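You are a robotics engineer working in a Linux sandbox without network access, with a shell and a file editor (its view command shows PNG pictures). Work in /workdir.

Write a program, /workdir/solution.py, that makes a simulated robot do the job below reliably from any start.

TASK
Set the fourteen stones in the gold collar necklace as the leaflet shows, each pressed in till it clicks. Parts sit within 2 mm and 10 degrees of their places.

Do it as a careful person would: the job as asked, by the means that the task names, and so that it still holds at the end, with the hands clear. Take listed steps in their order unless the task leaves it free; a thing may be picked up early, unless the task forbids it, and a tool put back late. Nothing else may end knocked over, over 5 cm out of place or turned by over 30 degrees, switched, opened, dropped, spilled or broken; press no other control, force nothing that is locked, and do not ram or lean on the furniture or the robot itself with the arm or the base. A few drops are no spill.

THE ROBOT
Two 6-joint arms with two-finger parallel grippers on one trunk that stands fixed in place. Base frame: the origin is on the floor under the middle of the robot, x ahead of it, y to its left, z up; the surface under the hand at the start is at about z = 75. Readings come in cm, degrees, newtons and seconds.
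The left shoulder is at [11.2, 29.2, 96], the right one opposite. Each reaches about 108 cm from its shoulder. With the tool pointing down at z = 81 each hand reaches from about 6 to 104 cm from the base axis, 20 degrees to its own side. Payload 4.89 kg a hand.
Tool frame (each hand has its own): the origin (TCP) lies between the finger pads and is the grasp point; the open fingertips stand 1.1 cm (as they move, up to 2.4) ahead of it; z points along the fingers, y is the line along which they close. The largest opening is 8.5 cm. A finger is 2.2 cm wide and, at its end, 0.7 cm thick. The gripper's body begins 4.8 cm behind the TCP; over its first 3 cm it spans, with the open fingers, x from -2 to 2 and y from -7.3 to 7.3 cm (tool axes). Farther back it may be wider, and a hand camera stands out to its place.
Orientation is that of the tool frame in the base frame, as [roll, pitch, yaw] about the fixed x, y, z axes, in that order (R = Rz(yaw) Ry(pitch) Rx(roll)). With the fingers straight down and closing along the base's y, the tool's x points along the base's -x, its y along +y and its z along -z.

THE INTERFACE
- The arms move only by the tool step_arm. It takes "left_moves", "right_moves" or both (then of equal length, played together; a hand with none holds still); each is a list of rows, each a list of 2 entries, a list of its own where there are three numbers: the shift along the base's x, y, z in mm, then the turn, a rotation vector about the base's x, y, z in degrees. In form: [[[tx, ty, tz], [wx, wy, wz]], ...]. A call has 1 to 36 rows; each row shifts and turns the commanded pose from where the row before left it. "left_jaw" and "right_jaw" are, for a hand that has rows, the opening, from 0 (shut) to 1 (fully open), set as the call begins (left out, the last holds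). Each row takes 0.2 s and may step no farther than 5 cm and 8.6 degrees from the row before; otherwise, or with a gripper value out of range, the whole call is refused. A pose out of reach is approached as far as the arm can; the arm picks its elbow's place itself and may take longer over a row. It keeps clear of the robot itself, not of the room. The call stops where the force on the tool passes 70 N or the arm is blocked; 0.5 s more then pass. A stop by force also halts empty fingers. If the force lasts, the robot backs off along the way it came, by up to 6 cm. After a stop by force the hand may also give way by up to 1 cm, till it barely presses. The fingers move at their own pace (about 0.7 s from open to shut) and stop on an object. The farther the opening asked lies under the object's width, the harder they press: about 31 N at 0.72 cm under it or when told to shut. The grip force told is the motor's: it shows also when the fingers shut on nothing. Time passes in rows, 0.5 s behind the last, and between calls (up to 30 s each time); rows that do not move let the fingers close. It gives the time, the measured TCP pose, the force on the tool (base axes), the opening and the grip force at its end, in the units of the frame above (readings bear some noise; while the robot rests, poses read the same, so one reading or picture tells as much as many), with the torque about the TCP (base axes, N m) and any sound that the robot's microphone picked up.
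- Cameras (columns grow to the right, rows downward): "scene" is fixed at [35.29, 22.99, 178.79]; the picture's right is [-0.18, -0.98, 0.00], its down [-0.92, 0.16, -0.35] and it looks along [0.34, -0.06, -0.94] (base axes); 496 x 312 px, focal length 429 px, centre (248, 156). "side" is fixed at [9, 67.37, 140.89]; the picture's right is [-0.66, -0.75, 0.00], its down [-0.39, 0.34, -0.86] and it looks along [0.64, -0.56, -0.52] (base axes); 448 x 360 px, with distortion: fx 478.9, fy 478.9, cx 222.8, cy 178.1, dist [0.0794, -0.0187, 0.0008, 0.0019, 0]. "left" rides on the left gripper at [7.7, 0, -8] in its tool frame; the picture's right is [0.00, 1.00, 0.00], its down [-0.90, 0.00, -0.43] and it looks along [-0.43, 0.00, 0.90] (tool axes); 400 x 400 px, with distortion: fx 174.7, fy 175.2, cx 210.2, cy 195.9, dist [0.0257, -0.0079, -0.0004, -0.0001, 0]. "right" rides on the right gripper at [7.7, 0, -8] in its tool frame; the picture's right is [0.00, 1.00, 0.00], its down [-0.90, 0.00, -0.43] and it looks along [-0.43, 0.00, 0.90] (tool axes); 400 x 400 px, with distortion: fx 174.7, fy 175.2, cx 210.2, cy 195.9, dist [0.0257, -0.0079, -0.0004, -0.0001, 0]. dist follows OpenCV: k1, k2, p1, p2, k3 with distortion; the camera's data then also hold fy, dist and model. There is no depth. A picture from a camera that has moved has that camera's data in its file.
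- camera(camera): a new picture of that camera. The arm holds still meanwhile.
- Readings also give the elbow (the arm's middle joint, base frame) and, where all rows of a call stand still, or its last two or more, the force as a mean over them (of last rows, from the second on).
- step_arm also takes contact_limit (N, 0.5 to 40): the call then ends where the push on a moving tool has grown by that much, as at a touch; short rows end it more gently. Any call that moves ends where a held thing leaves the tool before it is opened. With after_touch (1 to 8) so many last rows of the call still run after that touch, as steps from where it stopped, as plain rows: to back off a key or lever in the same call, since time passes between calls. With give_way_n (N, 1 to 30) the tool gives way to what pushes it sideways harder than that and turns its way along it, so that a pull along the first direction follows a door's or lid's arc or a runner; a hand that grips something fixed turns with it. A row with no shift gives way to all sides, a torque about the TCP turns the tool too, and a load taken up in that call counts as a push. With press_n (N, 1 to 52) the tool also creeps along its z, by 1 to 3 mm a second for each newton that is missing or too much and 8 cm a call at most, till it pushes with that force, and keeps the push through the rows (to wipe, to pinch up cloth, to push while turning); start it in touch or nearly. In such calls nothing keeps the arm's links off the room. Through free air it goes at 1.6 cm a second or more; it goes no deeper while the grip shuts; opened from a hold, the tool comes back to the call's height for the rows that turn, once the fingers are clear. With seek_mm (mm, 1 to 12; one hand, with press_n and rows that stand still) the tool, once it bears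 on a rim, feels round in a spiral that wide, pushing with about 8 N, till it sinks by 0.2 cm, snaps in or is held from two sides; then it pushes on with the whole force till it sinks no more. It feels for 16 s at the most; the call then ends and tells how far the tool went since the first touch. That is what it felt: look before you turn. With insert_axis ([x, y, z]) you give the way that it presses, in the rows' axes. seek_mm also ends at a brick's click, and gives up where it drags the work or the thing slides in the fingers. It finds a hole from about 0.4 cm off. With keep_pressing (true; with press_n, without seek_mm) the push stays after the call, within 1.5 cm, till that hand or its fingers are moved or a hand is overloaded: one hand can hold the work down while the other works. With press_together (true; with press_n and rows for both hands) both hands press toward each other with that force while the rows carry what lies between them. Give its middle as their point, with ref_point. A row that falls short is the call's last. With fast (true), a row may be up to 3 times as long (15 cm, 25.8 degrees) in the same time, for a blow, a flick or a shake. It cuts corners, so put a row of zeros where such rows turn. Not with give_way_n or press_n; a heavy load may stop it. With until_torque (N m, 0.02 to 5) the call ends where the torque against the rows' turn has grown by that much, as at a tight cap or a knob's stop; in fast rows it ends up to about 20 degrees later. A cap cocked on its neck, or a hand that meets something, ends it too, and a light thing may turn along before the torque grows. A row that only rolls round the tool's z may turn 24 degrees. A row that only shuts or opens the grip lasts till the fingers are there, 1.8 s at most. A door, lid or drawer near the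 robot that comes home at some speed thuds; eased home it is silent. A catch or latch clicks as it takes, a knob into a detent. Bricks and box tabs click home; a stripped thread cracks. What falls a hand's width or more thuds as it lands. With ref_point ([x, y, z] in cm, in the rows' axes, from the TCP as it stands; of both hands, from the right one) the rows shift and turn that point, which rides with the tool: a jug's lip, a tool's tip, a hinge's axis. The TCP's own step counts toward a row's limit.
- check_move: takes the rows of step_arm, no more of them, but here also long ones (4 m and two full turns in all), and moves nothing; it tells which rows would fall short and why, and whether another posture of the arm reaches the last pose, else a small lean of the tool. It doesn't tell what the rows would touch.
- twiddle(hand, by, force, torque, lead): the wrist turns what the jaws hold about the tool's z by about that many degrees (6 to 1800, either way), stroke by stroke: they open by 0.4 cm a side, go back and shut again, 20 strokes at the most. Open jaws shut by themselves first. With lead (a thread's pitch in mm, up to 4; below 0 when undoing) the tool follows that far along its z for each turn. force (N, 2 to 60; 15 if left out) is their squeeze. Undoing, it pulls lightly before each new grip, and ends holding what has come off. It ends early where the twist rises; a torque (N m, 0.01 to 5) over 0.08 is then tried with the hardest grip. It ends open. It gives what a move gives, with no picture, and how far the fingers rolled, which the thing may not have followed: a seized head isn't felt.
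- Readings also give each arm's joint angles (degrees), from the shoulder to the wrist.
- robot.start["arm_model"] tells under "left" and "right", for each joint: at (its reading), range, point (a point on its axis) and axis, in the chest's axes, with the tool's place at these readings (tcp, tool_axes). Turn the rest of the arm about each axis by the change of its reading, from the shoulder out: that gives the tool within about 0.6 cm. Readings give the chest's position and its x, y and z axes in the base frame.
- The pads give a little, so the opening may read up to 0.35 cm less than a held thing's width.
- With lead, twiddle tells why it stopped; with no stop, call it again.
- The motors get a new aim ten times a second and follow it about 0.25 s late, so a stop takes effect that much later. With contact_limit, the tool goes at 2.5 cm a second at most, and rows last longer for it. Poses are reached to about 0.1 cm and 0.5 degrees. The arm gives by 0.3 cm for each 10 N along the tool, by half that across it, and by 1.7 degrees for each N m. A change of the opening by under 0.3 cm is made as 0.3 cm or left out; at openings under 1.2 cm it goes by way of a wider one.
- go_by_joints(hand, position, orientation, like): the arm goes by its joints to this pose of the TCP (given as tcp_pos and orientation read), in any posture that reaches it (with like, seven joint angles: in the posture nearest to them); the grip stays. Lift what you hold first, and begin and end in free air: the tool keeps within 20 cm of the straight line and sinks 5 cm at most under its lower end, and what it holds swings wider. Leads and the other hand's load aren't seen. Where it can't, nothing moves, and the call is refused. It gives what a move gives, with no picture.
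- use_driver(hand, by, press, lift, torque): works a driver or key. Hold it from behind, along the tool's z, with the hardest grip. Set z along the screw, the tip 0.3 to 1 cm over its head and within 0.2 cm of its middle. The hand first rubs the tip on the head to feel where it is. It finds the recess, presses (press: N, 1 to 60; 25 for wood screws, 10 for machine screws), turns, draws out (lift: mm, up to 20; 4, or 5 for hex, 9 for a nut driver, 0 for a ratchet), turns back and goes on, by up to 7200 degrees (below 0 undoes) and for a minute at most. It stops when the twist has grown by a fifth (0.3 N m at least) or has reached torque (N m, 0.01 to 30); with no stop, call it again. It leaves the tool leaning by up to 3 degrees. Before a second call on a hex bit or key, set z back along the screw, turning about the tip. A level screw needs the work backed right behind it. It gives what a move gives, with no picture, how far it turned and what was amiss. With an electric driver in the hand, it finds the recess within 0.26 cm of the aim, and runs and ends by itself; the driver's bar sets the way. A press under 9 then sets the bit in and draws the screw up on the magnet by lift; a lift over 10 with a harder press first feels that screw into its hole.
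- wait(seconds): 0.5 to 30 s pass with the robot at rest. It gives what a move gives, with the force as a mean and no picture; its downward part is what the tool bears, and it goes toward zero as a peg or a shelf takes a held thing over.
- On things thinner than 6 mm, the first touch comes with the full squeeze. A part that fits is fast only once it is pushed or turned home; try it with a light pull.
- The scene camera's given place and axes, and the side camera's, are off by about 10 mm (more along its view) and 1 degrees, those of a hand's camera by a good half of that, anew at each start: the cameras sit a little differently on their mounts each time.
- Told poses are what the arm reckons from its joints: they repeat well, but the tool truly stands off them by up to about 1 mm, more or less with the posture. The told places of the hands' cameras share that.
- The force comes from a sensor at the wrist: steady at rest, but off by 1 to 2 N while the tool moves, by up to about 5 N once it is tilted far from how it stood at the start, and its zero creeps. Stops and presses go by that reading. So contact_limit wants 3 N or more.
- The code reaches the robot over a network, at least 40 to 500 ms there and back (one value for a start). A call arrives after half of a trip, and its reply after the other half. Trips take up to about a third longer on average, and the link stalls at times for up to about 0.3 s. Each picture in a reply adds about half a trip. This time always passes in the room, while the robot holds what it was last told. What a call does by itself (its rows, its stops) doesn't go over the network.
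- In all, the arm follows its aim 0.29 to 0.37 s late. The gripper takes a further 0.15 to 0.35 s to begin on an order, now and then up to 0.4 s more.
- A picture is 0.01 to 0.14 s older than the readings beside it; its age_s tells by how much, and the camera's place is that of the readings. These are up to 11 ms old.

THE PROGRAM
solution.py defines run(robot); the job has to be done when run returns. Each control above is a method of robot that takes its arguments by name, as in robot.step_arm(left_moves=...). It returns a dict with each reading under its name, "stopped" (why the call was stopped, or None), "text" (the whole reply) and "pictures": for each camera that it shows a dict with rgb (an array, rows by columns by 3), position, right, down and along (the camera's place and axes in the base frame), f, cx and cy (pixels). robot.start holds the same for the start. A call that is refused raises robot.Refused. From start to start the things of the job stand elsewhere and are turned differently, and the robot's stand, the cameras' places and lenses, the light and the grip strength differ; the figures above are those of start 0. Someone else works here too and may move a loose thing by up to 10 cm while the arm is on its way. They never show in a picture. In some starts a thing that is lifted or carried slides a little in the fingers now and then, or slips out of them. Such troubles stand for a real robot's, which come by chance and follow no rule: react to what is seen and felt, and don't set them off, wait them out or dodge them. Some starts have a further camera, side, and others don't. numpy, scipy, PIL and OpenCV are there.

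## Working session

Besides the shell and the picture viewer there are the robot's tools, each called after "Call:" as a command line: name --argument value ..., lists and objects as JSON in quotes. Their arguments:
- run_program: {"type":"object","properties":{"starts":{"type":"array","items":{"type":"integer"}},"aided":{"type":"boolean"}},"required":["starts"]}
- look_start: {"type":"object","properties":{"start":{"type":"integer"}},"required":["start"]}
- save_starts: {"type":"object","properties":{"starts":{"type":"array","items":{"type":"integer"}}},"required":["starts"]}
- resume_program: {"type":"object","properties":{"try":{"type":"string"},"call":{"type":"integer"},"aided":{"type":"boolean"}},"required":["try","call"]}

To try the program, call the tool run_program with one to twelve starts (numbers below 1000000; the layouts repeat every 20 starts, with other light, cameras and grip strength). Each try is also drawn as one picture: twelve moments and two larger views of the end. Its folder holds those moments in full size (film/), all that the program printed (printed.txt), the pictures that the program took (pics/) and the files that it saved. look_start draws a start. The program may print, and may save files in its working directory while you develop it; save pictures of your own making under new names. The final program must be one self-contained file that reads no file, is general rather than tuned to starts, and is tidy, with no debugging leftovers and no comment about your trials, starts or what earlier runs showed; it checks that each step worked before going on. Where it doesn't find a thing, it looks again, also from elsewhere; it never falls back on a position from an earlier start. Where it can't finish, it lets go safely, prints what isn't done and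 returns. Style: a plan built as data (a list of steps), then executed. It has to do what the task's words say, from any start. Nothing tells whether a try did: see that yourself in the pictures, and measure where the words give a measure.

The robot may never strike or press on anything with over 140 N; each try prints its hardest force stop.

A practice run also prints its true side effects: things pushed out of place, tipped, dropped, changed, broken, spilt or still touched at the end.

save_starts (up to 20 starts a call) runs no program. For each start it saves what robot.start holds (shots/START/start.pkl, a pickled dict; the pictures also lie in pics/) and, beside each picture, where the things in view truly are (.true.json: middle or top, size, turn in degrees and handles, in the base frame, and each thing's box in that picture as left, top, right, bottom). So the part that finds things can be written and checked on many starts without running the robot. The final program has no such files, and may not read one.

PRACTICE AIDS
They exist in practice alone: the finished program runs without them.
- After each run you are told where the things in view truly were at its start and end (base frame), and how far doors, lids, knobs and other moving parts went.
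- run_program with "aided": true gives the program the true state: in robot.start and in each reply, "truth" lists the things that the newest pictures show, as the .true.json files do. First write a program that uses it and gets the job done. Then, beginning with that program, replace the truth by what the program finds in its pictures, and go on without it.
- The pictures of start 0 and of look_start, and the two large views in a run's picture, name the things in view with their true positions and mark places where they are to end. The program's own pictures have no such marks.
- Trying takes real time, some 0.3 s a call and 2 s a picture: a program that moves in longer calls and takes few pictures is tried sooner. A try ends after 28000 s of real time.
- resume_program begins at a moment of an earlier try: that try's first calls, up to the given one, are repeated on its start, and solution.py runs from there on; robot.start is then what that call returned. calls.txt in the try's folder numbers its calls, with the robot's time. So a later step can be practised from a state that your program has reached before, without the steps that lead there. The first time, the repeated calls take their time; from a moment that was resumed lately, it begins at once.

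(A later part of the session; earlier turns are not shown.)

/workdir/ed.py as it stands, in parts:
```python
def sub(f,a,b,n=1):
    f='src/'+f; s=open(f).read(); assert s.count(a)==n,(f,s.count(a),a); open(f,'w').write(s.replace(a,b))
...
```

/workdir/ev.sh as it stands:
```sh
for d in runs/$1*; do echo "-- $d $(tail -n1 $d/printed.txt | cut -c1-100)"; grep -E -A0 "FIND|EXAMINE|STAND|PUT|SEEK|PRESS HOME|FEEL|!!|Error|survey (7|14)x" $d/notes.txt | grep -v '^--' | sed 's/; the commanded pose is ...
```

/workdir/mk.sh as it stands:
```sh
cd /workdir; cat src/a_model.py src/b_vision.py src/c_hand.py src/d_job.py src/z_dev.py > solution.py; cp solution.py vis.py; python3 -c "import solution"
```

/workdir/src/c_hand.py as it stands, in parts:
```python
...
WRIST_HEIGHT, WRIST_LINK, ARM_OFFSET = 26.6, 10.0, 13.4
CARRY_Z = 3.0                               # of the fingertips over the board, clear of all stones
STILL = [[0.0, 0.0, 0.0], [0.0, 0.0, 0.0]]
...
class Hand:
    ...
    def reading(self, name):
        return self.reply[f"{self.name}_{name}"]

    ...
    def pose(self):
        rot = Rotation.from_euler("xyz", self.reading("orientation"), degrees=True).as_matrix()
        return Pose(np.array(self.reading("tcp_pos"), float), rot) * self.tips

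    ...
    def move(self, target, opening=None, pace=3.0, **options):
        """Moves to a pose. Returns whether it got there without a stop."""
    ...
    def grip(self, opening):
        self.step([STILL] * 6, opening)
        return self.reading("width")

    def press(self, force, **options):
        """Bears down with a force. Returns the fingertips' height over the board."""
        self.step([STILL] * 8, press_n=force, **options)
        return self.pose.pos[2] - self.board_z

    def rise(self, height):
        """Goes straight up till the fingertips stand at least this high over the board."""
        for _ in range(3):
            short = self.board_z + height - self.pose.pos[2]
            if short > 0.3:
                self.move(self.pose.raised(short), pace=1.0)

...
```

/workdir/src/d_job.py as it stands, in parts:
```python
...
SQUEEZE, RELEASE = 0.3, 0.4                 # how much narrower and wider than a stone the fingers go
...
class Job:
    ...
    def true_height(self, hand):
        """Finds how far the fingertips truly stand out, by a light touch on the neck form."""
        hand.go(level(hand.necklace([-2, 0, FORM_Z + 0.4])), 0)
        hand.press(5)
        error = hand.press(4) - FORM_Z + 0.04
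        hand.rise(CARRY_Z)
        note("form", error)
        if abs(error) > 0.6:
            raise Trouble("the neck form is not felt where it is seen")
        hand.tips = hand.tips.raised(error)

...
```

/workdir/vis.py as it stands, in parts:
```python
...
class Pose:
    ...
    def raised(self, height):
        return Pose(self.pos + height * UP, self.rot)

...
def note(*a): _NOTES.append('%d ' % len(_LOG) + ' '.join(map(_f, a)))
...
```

Call:
run_program --starts '[23,29,30,33,38,43,49,50,53,58,63,69]' --aided true

```text
start 23: the program ran to its end; ended at 600 s after 296 calls; force stops 0; side effects: none; picture: runs/011_start23/film.png
truly, at the start (base frame, cm): purple oblong stone middle [61.7, -22.5, 78.1], turned -79.0 degrees; pink round stone middle [66.7, 8.5, 78.1], turned -109.0 degrees; pink round stone middle [66.7, -22.5, 78.1], turned -95.0 degrees; teal square stone middle [56.7, 8.5, 78.1], turned -57.0 degrees; teal square stone middle [51.7, -22.5, 78.1], turned -62.0 degrees; yellow round stone middle [65.2, -28.0, 78.1], turned -66.0 degrees; yellow round stone middle [61.7, 8.5, 78.1], turned -98.0 degrees; teal teardrop stone middle [54.2, 14.0, 78.1], turned -91.0 degrees; purple oval stone middle [54.2, -28.0, 78.1], turned -78.0 degrees; purple oval stone middle [65.2, 14.0, 78.1], turned -121.0 degrees; pink teardrop stone middle [51.7, 8.5, 78.1], turned -86.0 degrees; pink teardrop stone middle [59.7, -28.0, 78.1], turned -106.0 degrees; teal oval stone middle [59.7, 14.0, 78.1], turned -63.0 degrees; teal oval stone middle [56.7, -22.5, 78.1], turned -121.0 degrees; seal embosser handle middle [84.9, 31.0, 83.4], turned to -0.0 degrees (shut 0.0, open 18.0); code scanner power button middle [88.0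, 13.0, 101.4], slid to -0.0 (shut 0.0, open 0.2)
truly, at the end (base frame, cm): purple oblong stone middle [55.5, -7.0, 78.3], turned -90.0 degrees; pink round stone middle [56.2, -3.4, 78.3], turned -120.0 degrees; pink round stone middle [56.2, -10.6, 78.3], turned -90.0 degrees; teal square stone middle [58.3, -0.5, 78.3], turned 0.0 degrees; teal square stone middle [58.3, -13.4, 78.3], turned 180.0 degrees; yellow round stone middle [61.3, -15.0, 78.3], turned -180.0 degrees; yellow round stone middle [61.3, 1.0, 78.3], turned 0.0 degrees; teal teardrop stone middle [51.6, -7.0, 78.3], turned -92.0 degrees; purple oval stone middle [52.1, -10.6, 78.3], turned -91.0 degrees; purple oval stone middle [52.2, -3.4, 78.3], turned -90.0 degrees; pink teardrop stone middle [53.7, -0.2, 78.3], turned -90.0 degrees; pink teardrop stone middle [53.7, -13.8, 78.3], turned -91.0 degrees; teal oval stone middle [56.2, 2.4, 78.3], turned -89.0 degrees; teal oval stone middle [56.2, -16.4, 78.3], turned -93.0 degrees; order slip middle [54.5, 42.0, 75.0], turned -90.0 degrees; padded mailer middle [58.0, -42.0, 75.7], turned -88.0 degrees
truly, parts that move: seal embosser handle turns from 0 (shut) to 18 (open) degrees: -0 at the start, -0 to -0 on the way, -0 at the end; code scanner power button slides from 0 (shut) to 2 (open) mm: -0 at the start, -0 to -0 on the way, -0 at the end; label printer power button slides from 0 (shut) to 2 (open) mm: -0 at the start, -0 to -0 on the way, -0 at the end
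All fourteen stones are set.

start 29: the program ran to its end; ended at 552 s after 260 calls; force stops 0; side effects: none; picture: runs/011_start29/film.png
truly, at the start (base frame, cm): purple oblong stone middle [61.7, -12.5, 78.1], turned -79.0 degrees; pink round stone middle [66.7, 18.5, 78.1], turned -109.0 degrees; pink round stone middle [66.7, -12.5, 78.1], turned -95.0 degrees; teal square stone middle [56.7, 18.5, 78.1], turned -57.0 degrees; teal square stone middle [51.7, -12.5, 78.1], turned -62.0 degrees; yellow round stone middle [65.2, -18.0, 78.1], turned -66.0 degrees; yellow round stone middle [61.7, 18.5, 78.1], turned -98.0 degrees; teal teardrop stone middle [54.2, 24.0, 78.1], turned -91.0 degrees; purple oval stone middle [54.2, -18.0, 78.1], turned -78.0 degrees; purple oval stone middle [65.2, 24.0, 78.1], turned -121.0 degrees; pink teardrop stone middle [51.7, 18.5, 78.1], turned -86.0 degrees; pink teardrop stone middle [59.7, -18.0, 78.1], turned -106.0 degrees; teal oval stone middle [59.7, 24.0, 78.1], turned -63.0 degrees; teal oval stone middle [56.7, -12.5, 78.1], turned -121.0 degrees; necklace leaflet middle [82.8, -18.3, 93.5], turned -90.0 degrees; eyelet press lever middle [81.8, 60.0, 100.5], turned to -0.0 degrees (shut 0.0, open 50.0)
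truly, at the end (base frame, cm): purple oblong stone middle [55.5, 3.0, 78.3], turned -90.0 degrees; pink round stone middle [56.2, 6.6, 78.3], turned -119.0 degrees; pink round stone middle [56.2, -0.6, 78.3], turned -90.0 degrees; teal square stone middle [58.3, 9.4, 78.3], turned 0.0 degrees; teal square stone middle [58.3, -3.5, 78.3], turned 180.0 degrees; yellow round stone middle [61.3, -5.0, 78.3], turned 180.0 degrees; yellow round stone middle [61.3, 11.0, 78.3], turned 0.0 degrees; teal teardrop stone middle [51.6, 3.0, 78.3], turned -90.0 degrees; purple oval stone middle [52.1, -0.6, 78.3], turned -92.0 degrees; purple oval stone middle [52.1, 6.6, 78.3], turned -90.0 degrees; pink teardrop stone middle [53.7, 9.8, 78.3], turned -89.0 degrees; pink teardrop stone middle [53.7, -3.8, 78.3], turned -92.0 degrees; teal oval stone middle [56.2, 12.4, 78.3], turned -90.0 degrees; teal oval stone middle [56.2, -6.4, 78.3], turned -91.0 degrees; scarf middle [41.4, -54.4, 77.3], its own corners [[38.5, -57.1, 75.5], [33.5, -63.0, 79.7], [34.7, -45.8, 75.0], [44.9, -44.1, 75.0]], 23% lying open; bracelet sleeve middle [59.6, -46.5, 75.6], turned -90.0 degrees
truly, parts that move: eyelet press lever turns from 0 (shut) to 50 (open) degrees: -0 at the start, -0 to -0 on the way, -0 at the end; label printer power button slides from 0 (shut) to 2 (open) mm: -0 at the start, -0 to -0 on the way, -0 at the end
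All fourteen stones are set.

start 30: the program ran to its end; ended at 647 s after 288 calls; force stops 0; side effects: none; picture: runs/011_start30/film.png
truly, at the start (base frame, cm): purple oblong stone middle [61.7, -22.5, 78.1], turned -79.0 degrees; pink round stone middle [66.7, 8.5, 78.1], turned -109.0 degrees; pink round stone middle [66.7, -22.5, 78.1], turned -95.0 degrees; teal square stone middle [56.7, 8.5, 78.1], turned -57.0 degrees; teal square stone middle [51.7, -22.5, 78.1], turned -62.0 degrees; yellow round stone middle [65.2, -28.0, 78.1], turned -66.0 degrees; yellow round stone middle [61.7, 8.5, 78.1], turned -98.0 degrees; teal teardrop stone middle [54.2, 14.0, 78.1], turned -91.0 degrees; purple oval stone middle [54.2, -28.0, 78.1], turned -78.0 degrees; purple oval stone middle [65.2, 14.0, 78.1], turned -121.0 degrees; pink teardrop stone middle [51.7, 8.5, 78.1], turned -86.0 degrees; pink teardrop stone middle [59.7, -28.0, 78.1], turned -106.0 degrees; teal oval stone middle [59.7, 14.0, 78.1], turned -63.0 degrees; teal oval stone middle [56.7, -22.5, 78.1], turned -121.0 degrees; necklace frame middle [59.3, -7.0, 77.8], turned -90.0 degrees; necklace board middle [59.2, -7.0, 76.7], turned -90.0 degrees
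truly, at the end (base frame, cm): purple oblong stone middle [55.5, -7.0, 78.3], turned -89.0 degrees; pink round stone middle [56.2, -3.4, 78.3], turned -120.0 degrees; pink round stone middle [56.2, -10.6, 78.3], turned -87.0 degrees; teal square stone middle [58.3, -0.6, 78.3], turned 1.0 degrees; teal square stone middle [58.3, -13.5, 78.3], turned -180.0 degrees; yellow round stone middle [61.3, -15.0, 78.3], turned 180.0 degrees; yellow round stone middle [61.3, 1.0, 78.3], turned 0.0 degrees; teal teardrop stone middle [51.6, -7.0, 78.3], turned -90.0 degrees; purple oval stone middle [52.1, -10.6, 78.3], turned -91.0 degrees; purple oval stone middle [52.1, -3.5, 78.3], turned -89.0 degrees; pink teardrop stone middle [53.7, -0.2, 78.3], turned -91.0 degrees; pink teardrop stone middle [53.7, -13.9, 78.3], turned -91.0 degrees; teal oval stone middle [56.2, 2.4, 78.3], turned -89.0 degrees; teal oval stone middle [56.2, -16.4, 78.3], turned -89.0 degrees; padded mailer middle [58.0, -42.0, 75.7], turned -88.0 degrees; bracelet sleeve middle [59.6, -56.5, 75.6], turned -90.0 degrees
truly, parts that move: label printer power button slides from 0 (shut) to 2 (open) mm: -0 at the start, -0 to -0 on the way, -0 at the end
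All fourteen stones are set.

start 33: the program ran to its end; ended at 648 s after 276 calls; force stops 0; side effects: none; picture: runs/011_start33/film.png
truly, at the start (base frame, cm): purple oblong stone middle [76.7, -17.5, 78.1], turned -79.0 degrees; pink round stone middle [81.7, 13.5, 78.1], turned -109.0 degrees; pink round stone middle [81.7, -17.5, 78.1], turned -95.0 degrees; teal square stone middle [71.7, 13.5, 78.1], turned -57.0 degrees; teal square stone middle [66.7, -17.5, 78.1], turned -62.0 degrees; yellow round stone middle [80.2, -23.0, 78.1], turned -66.0 degrees; yellow round stone middle [76.7, 13.5, 78.1], turned -98.0 degrees; teal teardrop stone middle [69.2, 19.0, 78.1], turned -91.0 degrees; purple oval stone middle [69.2, -23.0, 78.1], turned -78.0 degrees; purple oval stone middle [80.2, 19.0, 78.1], turned -121.0 degrees; pink teardrop stone middle [66.7, 13.5, 78.1], turned -86.0 degrees; pink teardrop stone middle [74.7, -23.0, 78.1], turned -106.0 degrees; teal oval stone middle [74.7, 19.0, 78.1], turned -63.0 degrees; teal oval stone middle [71.7, -17.5, 78.1], turned -121.0 degrees; padded mailer middle [73.0, -37.0, 75.7], turned -88.0 degrees; necklace frame middle [74.3, -2.0, 77.8], turned -90.0 degrees
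truly, at the end (base frame, cm): purple oblong stone middle [70.5, -2.0, 78.3], turned -90.0 degrees; pink round stone middle [71.2, 1.6, 78.3], turned -120.0 degrees; pink round stone middle [71.2, -5.6, 78.3], turned -89.0 degrees; teal square stone middle [73.3, 4.4, 78.3], turned 0.0 degrees; teal square stone middle [73.3, -8.5, 78.3], turned -180.0 degrees; yellow round stone middle [76.3, -10.0, 78.3], turned -179.0 degrees; yellow round stone middle [76.3, 6.0, 78.3], turned 0.0 degrees; teal teardrop stone middle [66.6, -2.0, 78.3], turned -89.0 degrees; purple oval stone middle [67.1, -5.6, 78.3], turned -91.0 degrees; purple oval stone middle [67.2, 1.6, 78.3], turned -89.0 degrees; pink teardrop stone middle [68.8, 4.8, 78.3], turned -89.0 degrees; pink teardrop stone middle [68.7, -8.8, 78.3], turned -91.0 degrees; teal oval stone middle [71.2, 7.4, 78.3], turned -90.0 degrees; teal oval stone middle [71.2, -11.4, 78.3], turned -91.0 degrees; scarf middle [56.4, -59.4, 77.3], its own corners [[53.5, -62.1, 75.5], [48.5, -68.0, 79.7], [49.7, -50.8, 75.0], [59.9, -49.1, 75.0]], 23% lying open; order slip middle [69.5, 47.0, 75.0], turned -90.0 degrees
truly, parts that move: label printer power button slides from 0 (shut) to 2 (open) mm: -0 at the start, -0 to -0 on the way, -0 at the end
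All fourteen stones are set.

start 38: the program ran to its end; ended at 697 s after 300 calls; force stops 0; side effects: none; picture: runs/011_start38/film.png
truly, at the start (base frame, cm): purple oblong stone middle [71.7, -12.5, 78.1], turned -79.0 degrees; pink round stone middle [76.7, 18.5, 78.1], turned -109.0 degrees; pink round stone middle [76.7, -12.5, 78.1], turned -95.0 degrees; teal square stone middle [66.7, 18.5, 78.1], turned -57.0 degrees; teal square stone middle [61.7, -12.5, 78.1], turned -62.0 degrees; yellow round stone middle [75.2, -18.0, 78.1], turned -66.0 degrees; yellow round stone middle [71.7, 18.5, 78.1], turned -98.0 degrees; teal teardrop stone middle [64.2, 24.0, 78.1], turned -91.0 degrees; purple oval stone middle [64.2, -18.0, 78.1], turned -78.0 degrees; purple oval stone middle [75.2, 24.0, 78.1], turned -121.0 degrees; pink teardrop stone middle [61.7, 18.5, 78.1], turned -86.0 degrees; pink teardrop stone middle [69.7, -18.0, 78.1], turned -106.0 degrees; teal oval stone middle [69.7, 24.0, 78.1], turned -63.0 degrees; teal oval stone middle [66.7, -12.5, 78.1], turned -121.0 degrees; necklace frame middle [69.4, 3.0, 77.8], turned -90.0 degrees; thank you card middle [70.0, 37.5, 75.0], turned -94.0 degrees
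truly, at the end (base frame, cm): purple oblong stone middle [65.5, 2.9, 78.3], turned -89.0 degrees; pink round stone middle [66.2, 6.5, 78.3], turned -119.0 degrees; pink round stone middle [66.3, -0.7, 78.3], turned -89.0 degrees; teal square stone middle [68.3, 9.4, 78.3], turned 0.0 degrees; teal square stone middle [68.4, -3.5, 78.3], turned -180.0 degrees; yellow round stone middle [71.3, -5.1, 78.3], turned -179.0 degrees; yellow round stone middle [71.2, 11.0, 78.3], turned 0.0 degrees; teal teardrop stone middle [61.6, 2.9, 78.3], turned -90.0 degrees; purple oval stone middle [62.2, -0.7, 78.3], turned -90.0 degrees; purple oval stone middle [62.1, 6.5, 78.3], turned -89.0 degrees; pink teardrop stone middle [63.7, 9.7, 78.3], turned -89.0 degrees; pink teardrop stone middle [63.8, -3.9, 78.3], turned -89.0 degrees; teal oval stone middle [66.1, 12.3, 78.3], turned -90.0 degrees; teal oval stone middle [66.3, -6.5, 78.3], turned -91.0 degrees; scarf middle [51.4, -54.4, 77.3], its own corners [[48.5, -57.1, 75.5], [43.5, -63.0, 79.7], [44.7, -45.8, 75.0], [54.9, -44.1, 75.0]], 23% lying open; order slip middle [64.5, 52.0, 75.0], turned -90.0 degrees
truly, parts that move: label printer power button slides from 0 (shut) to 2 (open) mm: -0 at the start, -0 to -0 on the way, -0 at the end
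All fourteen stones are set.

start 43: the program ran to its end; ended at 646 s after 282 calls; force stops 0; side effects: none; picture: runs/011_start43/film.png
truly, at the start (base frame, cm): purple oblong stone middle [61.7, -22.5, 78.1], turned -79.0 degrees; pink round stone middle [66.7, 8.5, 78.1], turned -109.0 degrees; pink round stone middle [66.7, -22.5, 78.1], turned -95.0 degrees; teal square stone middle [56.7, 8.5, 78.1], turned -57.0 degrees; teal square stone middle [51.7, -22.5, 78.1], turned -62.0 degrees; yellow round stone middle [65.2, -28.0, 78.1], turned -66.0 degrees; yellow round stone middle [61.7, 8.5, 78.1], turned -98.0 degrees; teal teardrop stone middle [54.2, 14.0, 78.1], turned -91.0 degrees; purple oval stone middle [54.2, -28.0, 78.1], turned -78.0 degrees; purple oval stone middle [65.2, 14.0, 78.1], turned -121.0 degrees; pink teardrop stone middle [51.7, 8.5, 78.1], turned -86.0 degrees; pink teardrop stone middle [59.7, -28.0, 78.1], turned -106.0 degrees; teal oval stone middle [59.7, 14.0, 78.1], turned -63.0 degrees; teal oval stone middle [56.7, -22.5, 78.1], turned -121.0 degrees; eyelet press lever middle [81.8, 50.0, 100.5], turned to -0.0 degrees (shut 0.0, open 50.0); code scanner power button middle [88.0, 13.0, 101.4], slid to -0.0 (shut 0.0, open 0.2)
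truly, at the end (base frame, cm): purple oblong stone middle [55.5, -7.0, 78.3], turned -90.0 degrees; pink round stone middle [56.2, -3.4, 78.3], turned -119.0 degrees; pink round stone middle [56.2, -10.6, 78.3], turned -91.0 degrees; teal square stone middle [58.3, -0.6, 78.3], turned 0.0 degrees; teal square stone middle [58.3, -13.5, 78.3], turned -180.0 degrees; yellow round stone middle [61.3, -15.0, 78.3], turned 180.0 degrees; yellow round stone middle [61.2, 1.0, 78.3], turned -1.0 degrees; teal teardrop stone middle [51.6, -7.1, 78.3], turned -90.0 degrees; purple oval stone middle [52.2, -10.6, 78.3], turned -90.0 degrees; purple oval stone middle [52.1, -3.5, 78.3], turned -89.0 degrees; pink teardrop stone middle [53.7, -0.2, 78.3], turned -90.0 degrees; pink teardrop stone middle [53.8, -13.9, 78.3], turned -87.0 degrees; teal oval stone middle [56.2, 2.3, 78.3], turned -90.0 degrees; teal oval stone middle [56.2, -16.4, 78.3], turned -90.0 degrees; order slip middle [54.5, 42.0, 75.0], turned -90.0 degrees; padded mailer middle [58.0, -42.0, 75.7], turned -88.0 degrees
truly, parts that move: eyelet press lever turns from 0 (shut) to 50 (open) degrees: -0 at the start, -0 to -0 on the way, -0 at the end; code scanner power button slides from 0 (shut) to 2 (open) mm: -0 at the start, -0 to -0 on the way, -0 at the end; label printer power button slides from 0 (shut) to 2 (open) mm: -0 at the start, -0 to -0 on the way, -0 at the end
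All fourteen stones are set.

start 49: the program ran to its end; ended at 499 s after 262 calls; force stops 0; side effects: none; picture: runs/011_start49/film.png
truly, at the start (base frame, cm): purple oblong stone middle [61.7, -12.5, 78.1], turned -79.0 degrees; pink round stone middle [66.7, 18.5, 78.1], turned -109.0 degrees; pink round stone middle [66.7, -12.5, 78.1], turned -95.0 degrees; teal square stone middle [56.7, 18.5, 78.1], turned -57.0 degrees; teal square stone middle [51.7, -12.5, 78.1], turned -62.0 degrees; yellow round stone middle [65.2, -18.0, 78.1], turned -66.0 degrees; yellow round stone middle [61.7, 18.5, 78.1], turned -98.0 degrees; teal teardrop stone middle [54.2, 24.0, 78.1], turned -91.0 degrees; purple oval stone middle [54.2, -18.0, 78.1], turned -78.0 degrees; purple oval stone middle [65.2, 24.0, 78.1], turned -121.0 degrees; pink teardrop stone middle [51.7, 18.5, 78.1], turned -86.0 degrees; pink teardrop stone middle [59.7, -18.0, 78.1], turned -106.0 degrees; teal oval stone middle [59.7, 24.0, 78.1], turned -63.0 degrees; teal oval stone middle [56.7, -12.5, 78.1], turned -121.0 degrees; necklace frame middle [59.4, 3.0, 77.8], turned -90.0 degrees; eyelet press lever middle [81.8, 60.0, 100.5], turned to -0.0 degrees (shut 0.0, open 50.0)
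truly, at the end (base frame, cm): purple oblong stone middle [55.5, 3.0, 78.3], turned -90.0 degrees; pink round stone middle [56.2, 6.6, 78.3], turned -122.0 degrees; pink round stone middle [56.2, -0.6, 78.3], turned -90.0 degrees; teal square stone middle [58.3, 9.5, 78.3], turned 0.0 degrees; teal square stone middle [58.3, -3.5, 78.3], turned -180.0 degrees; yellow round stone middle [61.2, -5.0, 78.3], turned 180.0 degrees; yellow round stone middle [61.3, 11.0, 78.3], turned 0.0 degrees; teal teardrop stone middle [51.6, 3.0, 78.3], turned -90.0 degrees; purple oval stone middle [52.1, -0.5, 78.3], turned -90.0 degrees; purple oval stone middle [52.2, 6.6, 78.3], turned -89.0 degrees; pink teardrop stone middle [53.8, 9.8, 78.3], turned -90.0 degrees; pink teardrop stone middle [53.7, -3.8, 78.3], turned -91.0 degrees; teal oval stone middle [56.2, 12.4, 78.3], turned -90.0 degrees; teal oval stone middle [56.2, -6.4, 78.3], turned -90.0 degrees; scarf middle [41.4, -54.4, 77.3], its own corners [[38.5, -57.1, 75.5], [33.5, -63.0, 79.7], [34.7, -45.8, 75.0], [44.9, -44.1, 75.0]], 23% lying open; bracelet sleeve middle [59.6, -46.5, 75.6], turned -90.0 degrees
truly, parts that move: eyelet press lever turns from 0 (shut) to 50 (open) degrees: -0 at the start, -0 to -0 on the way, -0 at the end; label printer power button slides from 0 (shut) to 2 (open) mm: -0 at the start, -0 to -0 on the way, -0 at the end
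All fourteen stones are set.

start 50: the program ran to its end; ended at 528 s after 267 calls; force stops 0; side effects: none; picture: runs/011_start50/film.png
truly, at the start (base frame, cm): purple oblong stone middle [61.7, -22.5, 78.1], turned -79.0 degrees; pink round stone middle [66.7, 8.5, 78.1], turned -109.0 degrees; pink round stone middle [66.7, -22.5, 78.1], turned -95.0 degrees; teal square stone middle [56.7, 8.5, 78.1], turned -57.0 degrees; teal square stone middle [51.7, -22.5, 78.1], turned -62.0 degrees; yellow round stone middle [65.2, -28.0, 78.1], turned -66.0 degrees; yellow round stone middle [61.7, 8.5, 78.1], turned -98.0 degrees; teal teardrop stone middle [54.2, 14.0, 78.1], turned -91.0 degrees; purple oval stone middle [54.2, -28.0, 78.1], turned -78.0 degrees; purple oval stone middle [65.2, 14.0, 78.1], turned -121.0 degrees; pink teardrop stone middle [51.7, 8.5, 78.1], turned -86.0 degrees; pink teardrop stone middle [59.7, -28.0, 78.1], turned -106.0 degrees; teal oval stone middle [59.7, 14.0, 78.1], turned -63.0 degrees; teal oval stone middle [56.7, -22.5, 78.1], turned -121.0 degrees; necklace leaflet middle [82.8, -28.3, 93.5], turned -90.0 degrees; necklace frame middle [59.3, -7.0, 77.8], turned -90.0 degrees
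truly, at the end (base frame, cm): purple oblong stone middle [55.5, -7.0, 78.3], turned -90.0 degrees; pink round stone middle [56.2, -3.4, 78.3], turned -120.0 degrees; pink round stone middle [56.2, -10.6, 78.3], turned -91.0 degrees; teal square stone middle [58.3, -0.6, 78.3], turned 0.0 degrees; teal square stone middle [58.3, -13.5, 78.3], turned -180.0 degrees; yellow round stone middle [61.3, -15.0, 78.3], turned -179.0 degrees; yellow round stone middle [61.3, 1.0, 78.3], turned 1.0 degrees; teal teardrop stone middle [51.6, -7.0, 78.3], turned -91.0 degrees; purple oval stone middle [52.2, -10.6, 78.3], turned -91.0 degrees; purple oval stone middle [52.2, -3.4, 78.3], turned -89.0 degrees; pink teardrop stone middle [53.7, -0.2, 78.3], turned -91.0 degrees; pink teardrop stone middle [53.7, -13.8, 78.3], turned -91.0 degrees; teal oval stone middle [56.2, 2.4, 78.3], turned -89.0 degrees; teal oval stone middle [56.2, -16.4, 78.3], turned -90.0 degrees; order slip middle [54.5, 42.0, 75.0], turned -90.0 degrees; padded mailer middle [58.0, -42.0, 75.7], turned -88.0 degrees
truly, parts that move: code scanner power button slides from 0 (shut) to 2 (open) mm: -0 at the start, -0 to -0 on the way, -0 at the end; label printer power button slides from 0 (shut) to 2 (open) mm: -0 at the start, -0 to -0 on the way, -0 at the end
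All fourteen stones are set.

start 53: the program ran to its end; ended at 585 s after 282 calls; force stops 0; side effects: none; picture: runs/011_start53/film.png
truly, at the start (base frame, cm): purple oblong stone middle [76.7, -17.5, 78.1], turned -79.0 degrees; pink round stone middle [81.7, 13.5, 78.1], turned -109.0 degrees; pink round stone middle [81.7, -17.5, 78.1], turned -95.0 degrees; teal square stone middle [71.7, 13.5, 78.1], turned -57.0 degrees; teal square stone middle [66.7, -17.5, 78.1], turned -62.0 degrees; yellow round stone middle [80.2, -23.0, 78.1], turned -66.0 degrees; yellow round stone middle [76.7, 13.5, 78.1], turned -98.0 degrees; teal teardrop stone middle [69.2, 19.0, 78.1], turned -91.0 degrees; purple oval stone middle [69.2, -23.0, 78.1], turned -78.0 degrees; purple oval stone middle [80.2, 19.0, 78.1], turned -121.0 degrees; pink teardrop stone middle [66.7, 13.5, 78.1], turned -86.0 degrees; pink teardrop stone middle [74.7, -23.0, 78.1], turned -106.0 degrees; teal oval stone middle [74.7, 19.0, 78.1], turned -63.0 degrees; teal oval stone middle [71.7, -17.5, 78.1], turned -121.0 degrees; thank you card middle [75.0, 32.5, 75.0], turned -94.0 degrees; order slip middle [69.5, 47.0, 75.0], turned -90.0 degrees
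truly, at the end (base frame, cm): purple oblong stone middle [70.5, -2.0, 78.3], turned -89.0 degrees; pink round stone middle [71.2, 1.6, 78.3], turned -120.0 degrees; pink round stone middle [71.2, -5.6, 78.3], turned -92.0 degrees; teal square stone middle [73.3, 4.4, 78.3], turned -1.0 degrees; teal square stone middle [73.3, -8.5, 78.3], turned -179.0 degrees; yellow round stone middle [76.3, -10.0, 78.3], turned -180.0 degrees; yellow round stone middle [76.3, 6.0, 78.3], turned 0.0 degrees; teal teardrop stone middle [66.6, -2.0, 78.3], turned -92.0 degrees; purple oval stone middle [67.2, -5.6, 78.3], turned -91.0 degrees; purple oval stone middle [67.2, 1.6, 78.3], turned -93.0 degrees; pink teardrop stone middle [68.7, 4.8, 78.3], turned -92.0 degrees; pink teardrop stone middle [68.7, -8.8, 78.3], turned -90.0 degrees; teal oval stone middle [71.2, 7.4, 78.3], turned -89.0 degrees; teal oval stone middle [71.2, -11.4, 78.3], turned -92.0 degrees; scarf middle [56.4, -59.4, 77.3], its own corners [[53.5, -62.1, 75.5], [48.5, -68.0, 79.7], [49.7, -50.8, 75.0], [59.9, -49.1, 75.0]], 23% lying open; order slip middle [69.5, 47.0, 75.0], turned -90.0 degrees
truly, parts that move: label printer power button slides from 0 (shut) to 2 (open) mm: -0 at the start, -0 to -0 on the way, -0 at the end
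All fourteen stones are set.

start 58: the program ran to its end; ended at 540 s after 268 calls; force stops 0; side effects: none; picture: runs/011_start58/film.png
truly, at the start (base frame, cm): purple oblong stone middle [71.7, -12.5, 78.1], turned -79.0 degrees; pink round stone middle [76.7, 18.5, 78.1], turned -109.0 degrees; pink round stone middle [76.7, -12.5, 78.1], turned -95.0 degrees; teal square stone middle [66.7, 18.5, 78.1], turned -57.0 degrees; teal square stone middle [61.7, -12.5, 78.1], turned -62.0 degrees; yellow round stone middle [75.2, -18.0, 78.1], turned -66.0 degrees; yellow round stone middle [71.7, 18.5, 78.1], turned -98.0 degrees; teal teardrop stone middle [64.2, 24.0, 78.1], turned -91.0 degrees; purple oval stone middle [64.2, -18.0, 78.1], turned -78.0 degrees; purple oval stone middle [75.2, 24.0, 78.1], turned -121.0 degrees; pink teardrop stone middle [61.7, 18.5, 78.1], turned -86.0 degrees; pink teardrop stone middle [69.7, -18.0, 78.1], turned -106.0 degrees; teal oval stone middle [69.7, 24.0, 78.1], turned -63.0 degrees; teal oval stone middle [66.7, -12.5, 78.1], turned -121.0 degrees; order slip middle [64.5, 52.0, 75.0], turned -90.0 degrees; thank you card middle [70.0, 37.5, 75.0], turned -94.0 degrees
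truly, at the end (base frame, cm): purple oblong stone middle [65.5, 3.0, 78.3], turned -90.0 degrees; pink round stone middle [66.3, 6.6, 78.3], turned -120.0 degrees; pink round stone middle [66.2, -0.6, 78.3], turned -92.0 degrees; teal square stone middle [68.3, 9.5, 78.3], turned 0.0 degrees; teal square stone middle [68.3, -3.5, 78.3], turned 179.0 degrees; yellow round stone middle [71.3, -5.0, 78.3], turned 180.0 degrees; yellow round stone middle [71.3, 11.0, 78.3], turned 0.0 degrees; teal teardrop stone middle [61.6, 3.0, 78.3], turned -90.0 degrees; purple oval stone middle [62.1, -0.6, 78.3], turned -91.0 degrees; purple oval stone middle [62.2, 6.6, 78.3], turned -90.0 degrees; pink teardrop stone middle [63.8, 9.8, 78.3], turned -91.0 degrees; pink teardrop stone middle [63.7, -3.8, 78.3], turned -90.0 degrees; teal oval stone middle [66.2, 12.4, 78.3], turned -90.0 degrees; teal oval stone middle [66.2, -6.4, 78.3], turned -91.0 degrees; scarf middle [51.4, -54.4, 77.3], its own corners [[48.5, -57.1, 75.5], [43.5, -63.0, 79.7], [44.7, -45.8, 75.0], [54.9, -44.1, 75.0]], 23% lying open; order slip middle [64.5, 52.0, 75.0], turned -90.0 degrees
truly, parts that move: label printer power button slides from 0 (shut) to 2 (open) mm: -0 at the start, -0 to -0 on the way, -0 at the end
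All fourteen stones are set.

start 63: the program ran to its end; ended at 585 s after 270 calls; force stops 0; side effects: none; picture: runs/011_start63/film.png
truly, at the start (base frame, cm): purple oblong stone middle [61.7, -22.5, 78.1], turned -79.0 degrees; pink round stone middle [66.7, 8.5, 78.1], turned -109.0 degrees; pink round stone middle [66.7, -22.5, 78.1], turned -95.0 degrees; teal square stone middle [56.7, 8.5, 78.1], turned -57.0 degrees; teal square stone middle [51.7, -22.5, 78.1], turned -62.0 degrees; yellow round stone middle [65.2, -28.0, 78.1], turned -66.0 degrees; yellow round stone middle [61.7, 8.5, 78.1], turned -98.0 degrees; teal teardrop stone middle [54.2, 14.0, 78.1], turned -91.0 degrees; purple oval stone middle [54.2, -28.0, 78.1], turned -78.0 degrees; purple oval stone middle [65.2, 14.0, 78.1], turned -121.0 degrees; pink teardrop stone middle [51.7, 8.5, 78.1], turned -86.0 degrees; pink teardrop stone middle [59.7, -28.0, 78.1], turned -106.0 degrees; teal oval stone middle [59.7, 14.0, 78.1], turned -63.0 degrees; teal oval stone middle [56.7, -22.5, 78.1], turned -121.0 degrees; necklace frame middle [59.3, -7.0, 77.8], turned -90.0 degrees; thank you card middle [60.0, 27.5, 75.0], turned -94.0 degrees
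truly, at the end (base frame, cm): purple oblong stone middle [55.5, -7.0, 78.3], turned -90.0 degrees; pink round stone middle [56.2, -3.4, 78.3], turned -120.0 degrees; pink round stone middle [56.2, -10.6, 78.3], turned -91.0 degrees; teal square stone middle [58.3, -0.6, 78.3], turned 0.0 degrees; teal square stone middle [58.3, -13.5, 78.3], turned -179.0 degrees; yellow round stone middle [61.3, -15.0, 78.3], turned -179.0 degrees; yellow round stone middle [61.3, 1.0, 78.3], turned 0.0 degrees; teal teardrop stone middle [51.6, -7.0, 78.3], turned -88.0 degrees; purple oval stone middle [52.2, -10.6, 78.3], turned -90.0 degrees; purple oval stone middle [52.2, -3.4, 78.3], turned -89.0 degrees; pink teardrop stone middle [53.7, -0.2, 78.3], turned -91.0 degrees; pink teardrop stone middle [53.7, -13.8, 78.3], turned -91.0 degrees; teal oval stone middle [56.2, 2.4, 78.3], turned -89.0 degrees; teal oval stone middle [56.2, -16.4, 78.3], turned -92.0 degrees; order slip middle [54.5, 42.0, 75.0], turned -90.0 degrees; padded mailer middle [58.0, -42.0, 75.7], turned -88.0 degrees
truly, parts that move: label printer power button slides from 0 (shut) to 2 (open) mm: -0 at the start, -0 to -0 on the way, -0 at the end
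All fourteen stones are set.

start 69: the program ran to its end; ended at 595 s after 274 calls; force stops 0; side effects: none; picture: runs/011_start69/film.png
truly, at the start (base frame, cm): purple oblong stone middle [61.7, -12.5, 78.1], turned -79.0 degrees; pink round stone middle [66.7, 18.5, 78.1], turned -109.0 degrees; pink round stone middle [66.7, -12.5, 78.1], turned -95.0 degrees; teal square stone middle [56.7, 18.5, 78.1], turned -57.0 degrees; teal square stone middle [51.7, -12.5, 78.1], turned -62.0 degrees; yellow round stone middle [65.2, -18.0, 78.1], turned -66.0 degrees; yellow round stone middle [61.7, 18.5, 78.1], turned -98.0 degrees; teal teardrop stone middle [54.2, 24.0, 78.1], turned -91.0 degrees; purple oval stone middle [54.2, -18.0, 78.1], turned -78.0 degrees; purple oval stone middle [65.2, 24.0, 78.1], turned -121.0 degrees; pink teardrop stone middle [51.7, 18.5, 78.1], turned -86.0 degrees; pink teardrop stone middle [59.7, -18.0, 78.1], turned -106.0 degrees; teal oval stone middle [59.7, 24.0, 78.1], turned -63.0 degrees; teal oval stone middle [56.7, -12.5, 78.1], turned -121.0 degrees; order slip middle [54.5, 52.0, 75.0], turned -90.0 degrees; thank you card middle [60.0, 37.5, 75.0], turned -94.0 degrees
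truly, at the end (base frame, cm): purple oblong stone middle [55.5, 3.0, 78.3], turned -89.0 degrees; pink round stone middle [56.2, 6.6, 78.3], turned -119.0 degrees; pink round stone middle [56.2, -0.6, 78.3], turned -90.0 degrees; teal square stone middle [58.3, 9.5, 78.3], turned 0.0 degrees; teal square stone middle [58.3, -3.5, 78.3], turned -180.0 degrees; yellow round stone middle [61.3, -5.0, 78.3], turned 180.0 degrees; yellow round stone middle [61.3, 11.0, 78.3], turned 1.0 degrees; teal teardrop stone middle [51.6, 3.0, 78.3], turned -91.0 degrees; purple oval stone middle [52.2, -0.6, 78.3], turned -91.0 degrees; purple oval stone middle [52.1, 6.6, 78.3], turned -90.0 degrees; pink teardrop stone middle [53.7, 9.8, 78.3], turned -91.0 degrees; pink teardrop stone middle [53.7, -3.8, 78.3], turned -91.0 degrees; teal oval stone middle [56.2, 12.4, 78.3], turned -89.0 degrees; teal oval stone middle [56.2, -6.4, 78.3], turned -92.0 degrees; scarf middle [41.4, -54.4, 77.3], its own corners [[38.5, -57.1, 75.5], [33.5, -63.0, 79.7], [34.7, -45.8, 75.0], [44.9, -44.1, 75.0]], 23% lying open; bracelet sleeve middle [59.6, -46.5, 75.6], turned -90.0 degrees
truly, parts that move: label printer power button slides from 0 (shut) to 2 (open) mm: -0 at the start, -0 to -0 on the way, -0 at the end
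All fourteen stones are set.
```

```bash
cd /workdir && sh ev.sh 011 150 | grep -v "it sank"; grep -h "^[0-9]* cal\|^[0-9]* form" runs/011*/notes.txt | awk '/cal/{printf "%s%s,%s,%s,%s,%s e%s ", "",$3,$4,$5,$6,$7,$NF} /form/{print "form",$3}' | paste - - 
```

```text
-- runs/011_start23 All fourteen stones are set.
66 !! None pop
72 PRESS HOME <-7.30 0.00 0.17 y-0.0 t0.0> 1.32 1
155 SEEK <61.24 -15.23 78.20 y-104.9 t0.9> 1
172 !! None pop
224 FIND pink teardrop [51.69 8.56 77.50]
236 EXAMINE 5 {pink teardrop <51.69 8.59 77.57 y3.4 t0.0> m0.22 true [51.7, 8.5, 78.1] y4 t0} <51.69 8.59 78.27 y-176.6 t180.0> 0.22 board 77.50
-- runs/011_start29 All fourteen stones are set.
-- runs/011_start30 All fourteen stones are set.
103 FIND yellow round [61.64 8.55 77.46]
115 EXAMINE 5 {yellow round <61.63 8.50 77.53 y-6.6 t0.0> m0.32 true [61.7, 8.5, 78.1] y-8 t0} <61.63 8.50 78.23 y173.4 t180.0> 0.32 board 77.46
227 FIND pink teardrop [51.57 8.50 77.46]
239 EXAMINE 5 {pink teardrop <51.62 8.51 77.55 y4.9 t0.0> m0.33 true [51.7, 8.5, 78.1] y4 t0} <51.62 8.51 78.25 y-175.1 t180.0> 0.33 board 77.46
-- runs/011_start33 All fourteen stones are set.
37 FIND yellow round [73.66 13.00 77.60]
51 EXAMINE 5 {yellow round <82.26 9.23 77.59 y-4.3 t0.0> m0.19 true [82.3, 9.3, 78.1] y-4 t0} <82.26 9.23 78.29 y175.7 t180.0> 0.19 board 77.55
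-- runs/011_start38 All fourteen stones are set.
57 PRESS HOME <-6.56 -3.59 0.17 y-0.0 t0.0> 1.29 1
136 SEEK <68.31 -3.77 78.04 y-90.0 t2.4> 1
234 FIND teal oval [70.64 -8.11 77.57]
246 EXAMINE 5 {teal oval <70.68 -8.15 77.60 y-29.2 t0.0> m0.23 true [70.8, -8.0, 78.1] y-29 t0} <70.68 -8.15 78.30 y150.8 t180.0> 0.23 board 77.57
246 STAND UP {teal oval <70.68 -8.15 77.60 y-29.2 t0.0> m0.23 true [70.8, -8.0, 78.1] y-29 t0} 0.40 -0.25 put 0.00 0.00
254 PUT <71.13 -10.88 77.87 y-134.2 t0.0> [-0.05 0.03 0.01] True (0.00 -0.30 0.20)
256 FIND teal oval [71.12 -10.84 77.57]
268 EXAMINE 5 {teal oval <71.17 -10.76 77.56 y-27.7 t0.0> m0.20 true [71.3, -10.6, 78.1] y-28 t0} <71.17 -10.76 78.26 y152.3 t180.0> 0.20 board 77.57
279 SEEK <66.31 -6.49 78.23 y-9.4 t1.7> 1
-- runs/011_start43 All fourteen stones are set.
136 FIND yellow round [65.17 -28.18 77.62]
148 EXAMINE 5 {yellow round <65.24 -21.79 77.65 y-9.6 t0.0> m0.18 true [65.3, -21.6, 78.1] y21 t0} <65.24 -21.79 78.35 y170.4 t180.0> 0.18 board 77.62
277 PRESS HOME <-9.06 -6.82 0.17 y0.0 t0.0> 1.27 1
-- runs/011_start49 All fourteen stones are set.
-- runs/011_start50 All fourteen stones are set.
-- runs/011_start53 All fourteen stones are set.
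132 !! None pop
176 !!  3 (left hand): the held thing left the tool None
177 FIND purple oval [67.06 1.55 77.49]
189 EXAMINE 5 {purple oval <67.31 1.78 77.89 y6.8 t10.0> m0.30 true [67.3, 1.6, 78.5] y6 t9} <67.25 1.68 78.58 y-173.1 t170.0> 0.31 board 77.49
193 PRESS HOME <-10.44 3.72 0.41 y6.9 t10.0> 1.29 1
215 PRESS HOME <-11.20 0.00 0.17 y-0.0 t0.0> 1.26 1
-- runs/011_start58 All fourteen stones are set.
196 !! None pop
201 PRESS HOME <-11.20 0.00 0.17 y0.0 t0.0> 1.30 1
-- runs/011_start63 All fourteen stones are set.
66 SEEK <55.63 -7.06 78.13 y0.1 t1.4> 1
203 PRESS HOME <-11.20 0.00 0.17 y0.0 t0.0> 1.31 1
218 !! None pop
-- runs/011_start69 All fourteen stones are set.
(12,12,12,12,12) e0.09 form 0.07	(12,12,12,12,12) e0.10 form 0.04
(12,12,10,12,12) e0.09 form 0.11	(12,12,12,12,12) e0.12 form 0.06
(12,12,12,12,12) e0.13 form 0.17	(12,12,12,12,12) e0.09 form 0.11
(12,12,12,12,12) e0.12 form 0.06	(12,12,12,12,12) e0.14 form 0.02
(12,12,12,12,12) e0.10 form 0.06	(12,12,11,12,12) e0.12 form 0.06
(12,12,12,12,12) e0.09 form 0.16	(12,12,12,12,12) e0.12 form 0.04
(12,12,12,12,12) e0.08 form 0.08	(12,12,12,12,12) e0.18 form 0.03
(12,12,12,12,12) e0.14 form 0.12	(12,12,12,12,12) e0.10 form 0.07
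(12,12,12,12,12) e0.13 form 0.16	(12,12,12,12,12) e0.13 form 0.10
(12,12,12,12,12) e0.08 form 0.12	(12,12,11,12,12) e0.10 form 0.13
(12,12,12,12,12) e0.13 form 0.05	(12,12,12,12,12) e0.12 form 0.10
(12,12,11,12,12) e0.12 form 0.11	(12,12,12,12,12) e0.12 form 0.06
```

```bash
cd /workdir && cat > e3.py <<'E'
from ed import *
sub('c_hand.py','''    def rise(self, height):''','''    def ease(self):
        """Takes the push off in steps that are too short to pull at what the fingers hold."""
        for _ in range(4):
            push = self.reading("ft_force")[2]
            if push > 5:
                self.move(self.pose.raised(0.8 * ARM_GIVE * (push - 2)), pace=0.25)

    def rise(self, height):''')
sub('c_hand.py','''CARRY_Z = 3.0  ''','''ARM_GIVE = 0.03                             # cm for each newton along the fingers
CARRY_Z = 3.0  ''')
sub('d_job.py','''        hand.press(4)
        hand.grip(width + RELEASE)''','''        hand.ease()
        note("eased", hand.reading("ft_force"))
        hand.grip(width + RELEASE)''')
E
python3 e3.py && sh mk.sh
```

```text
(no output)
```

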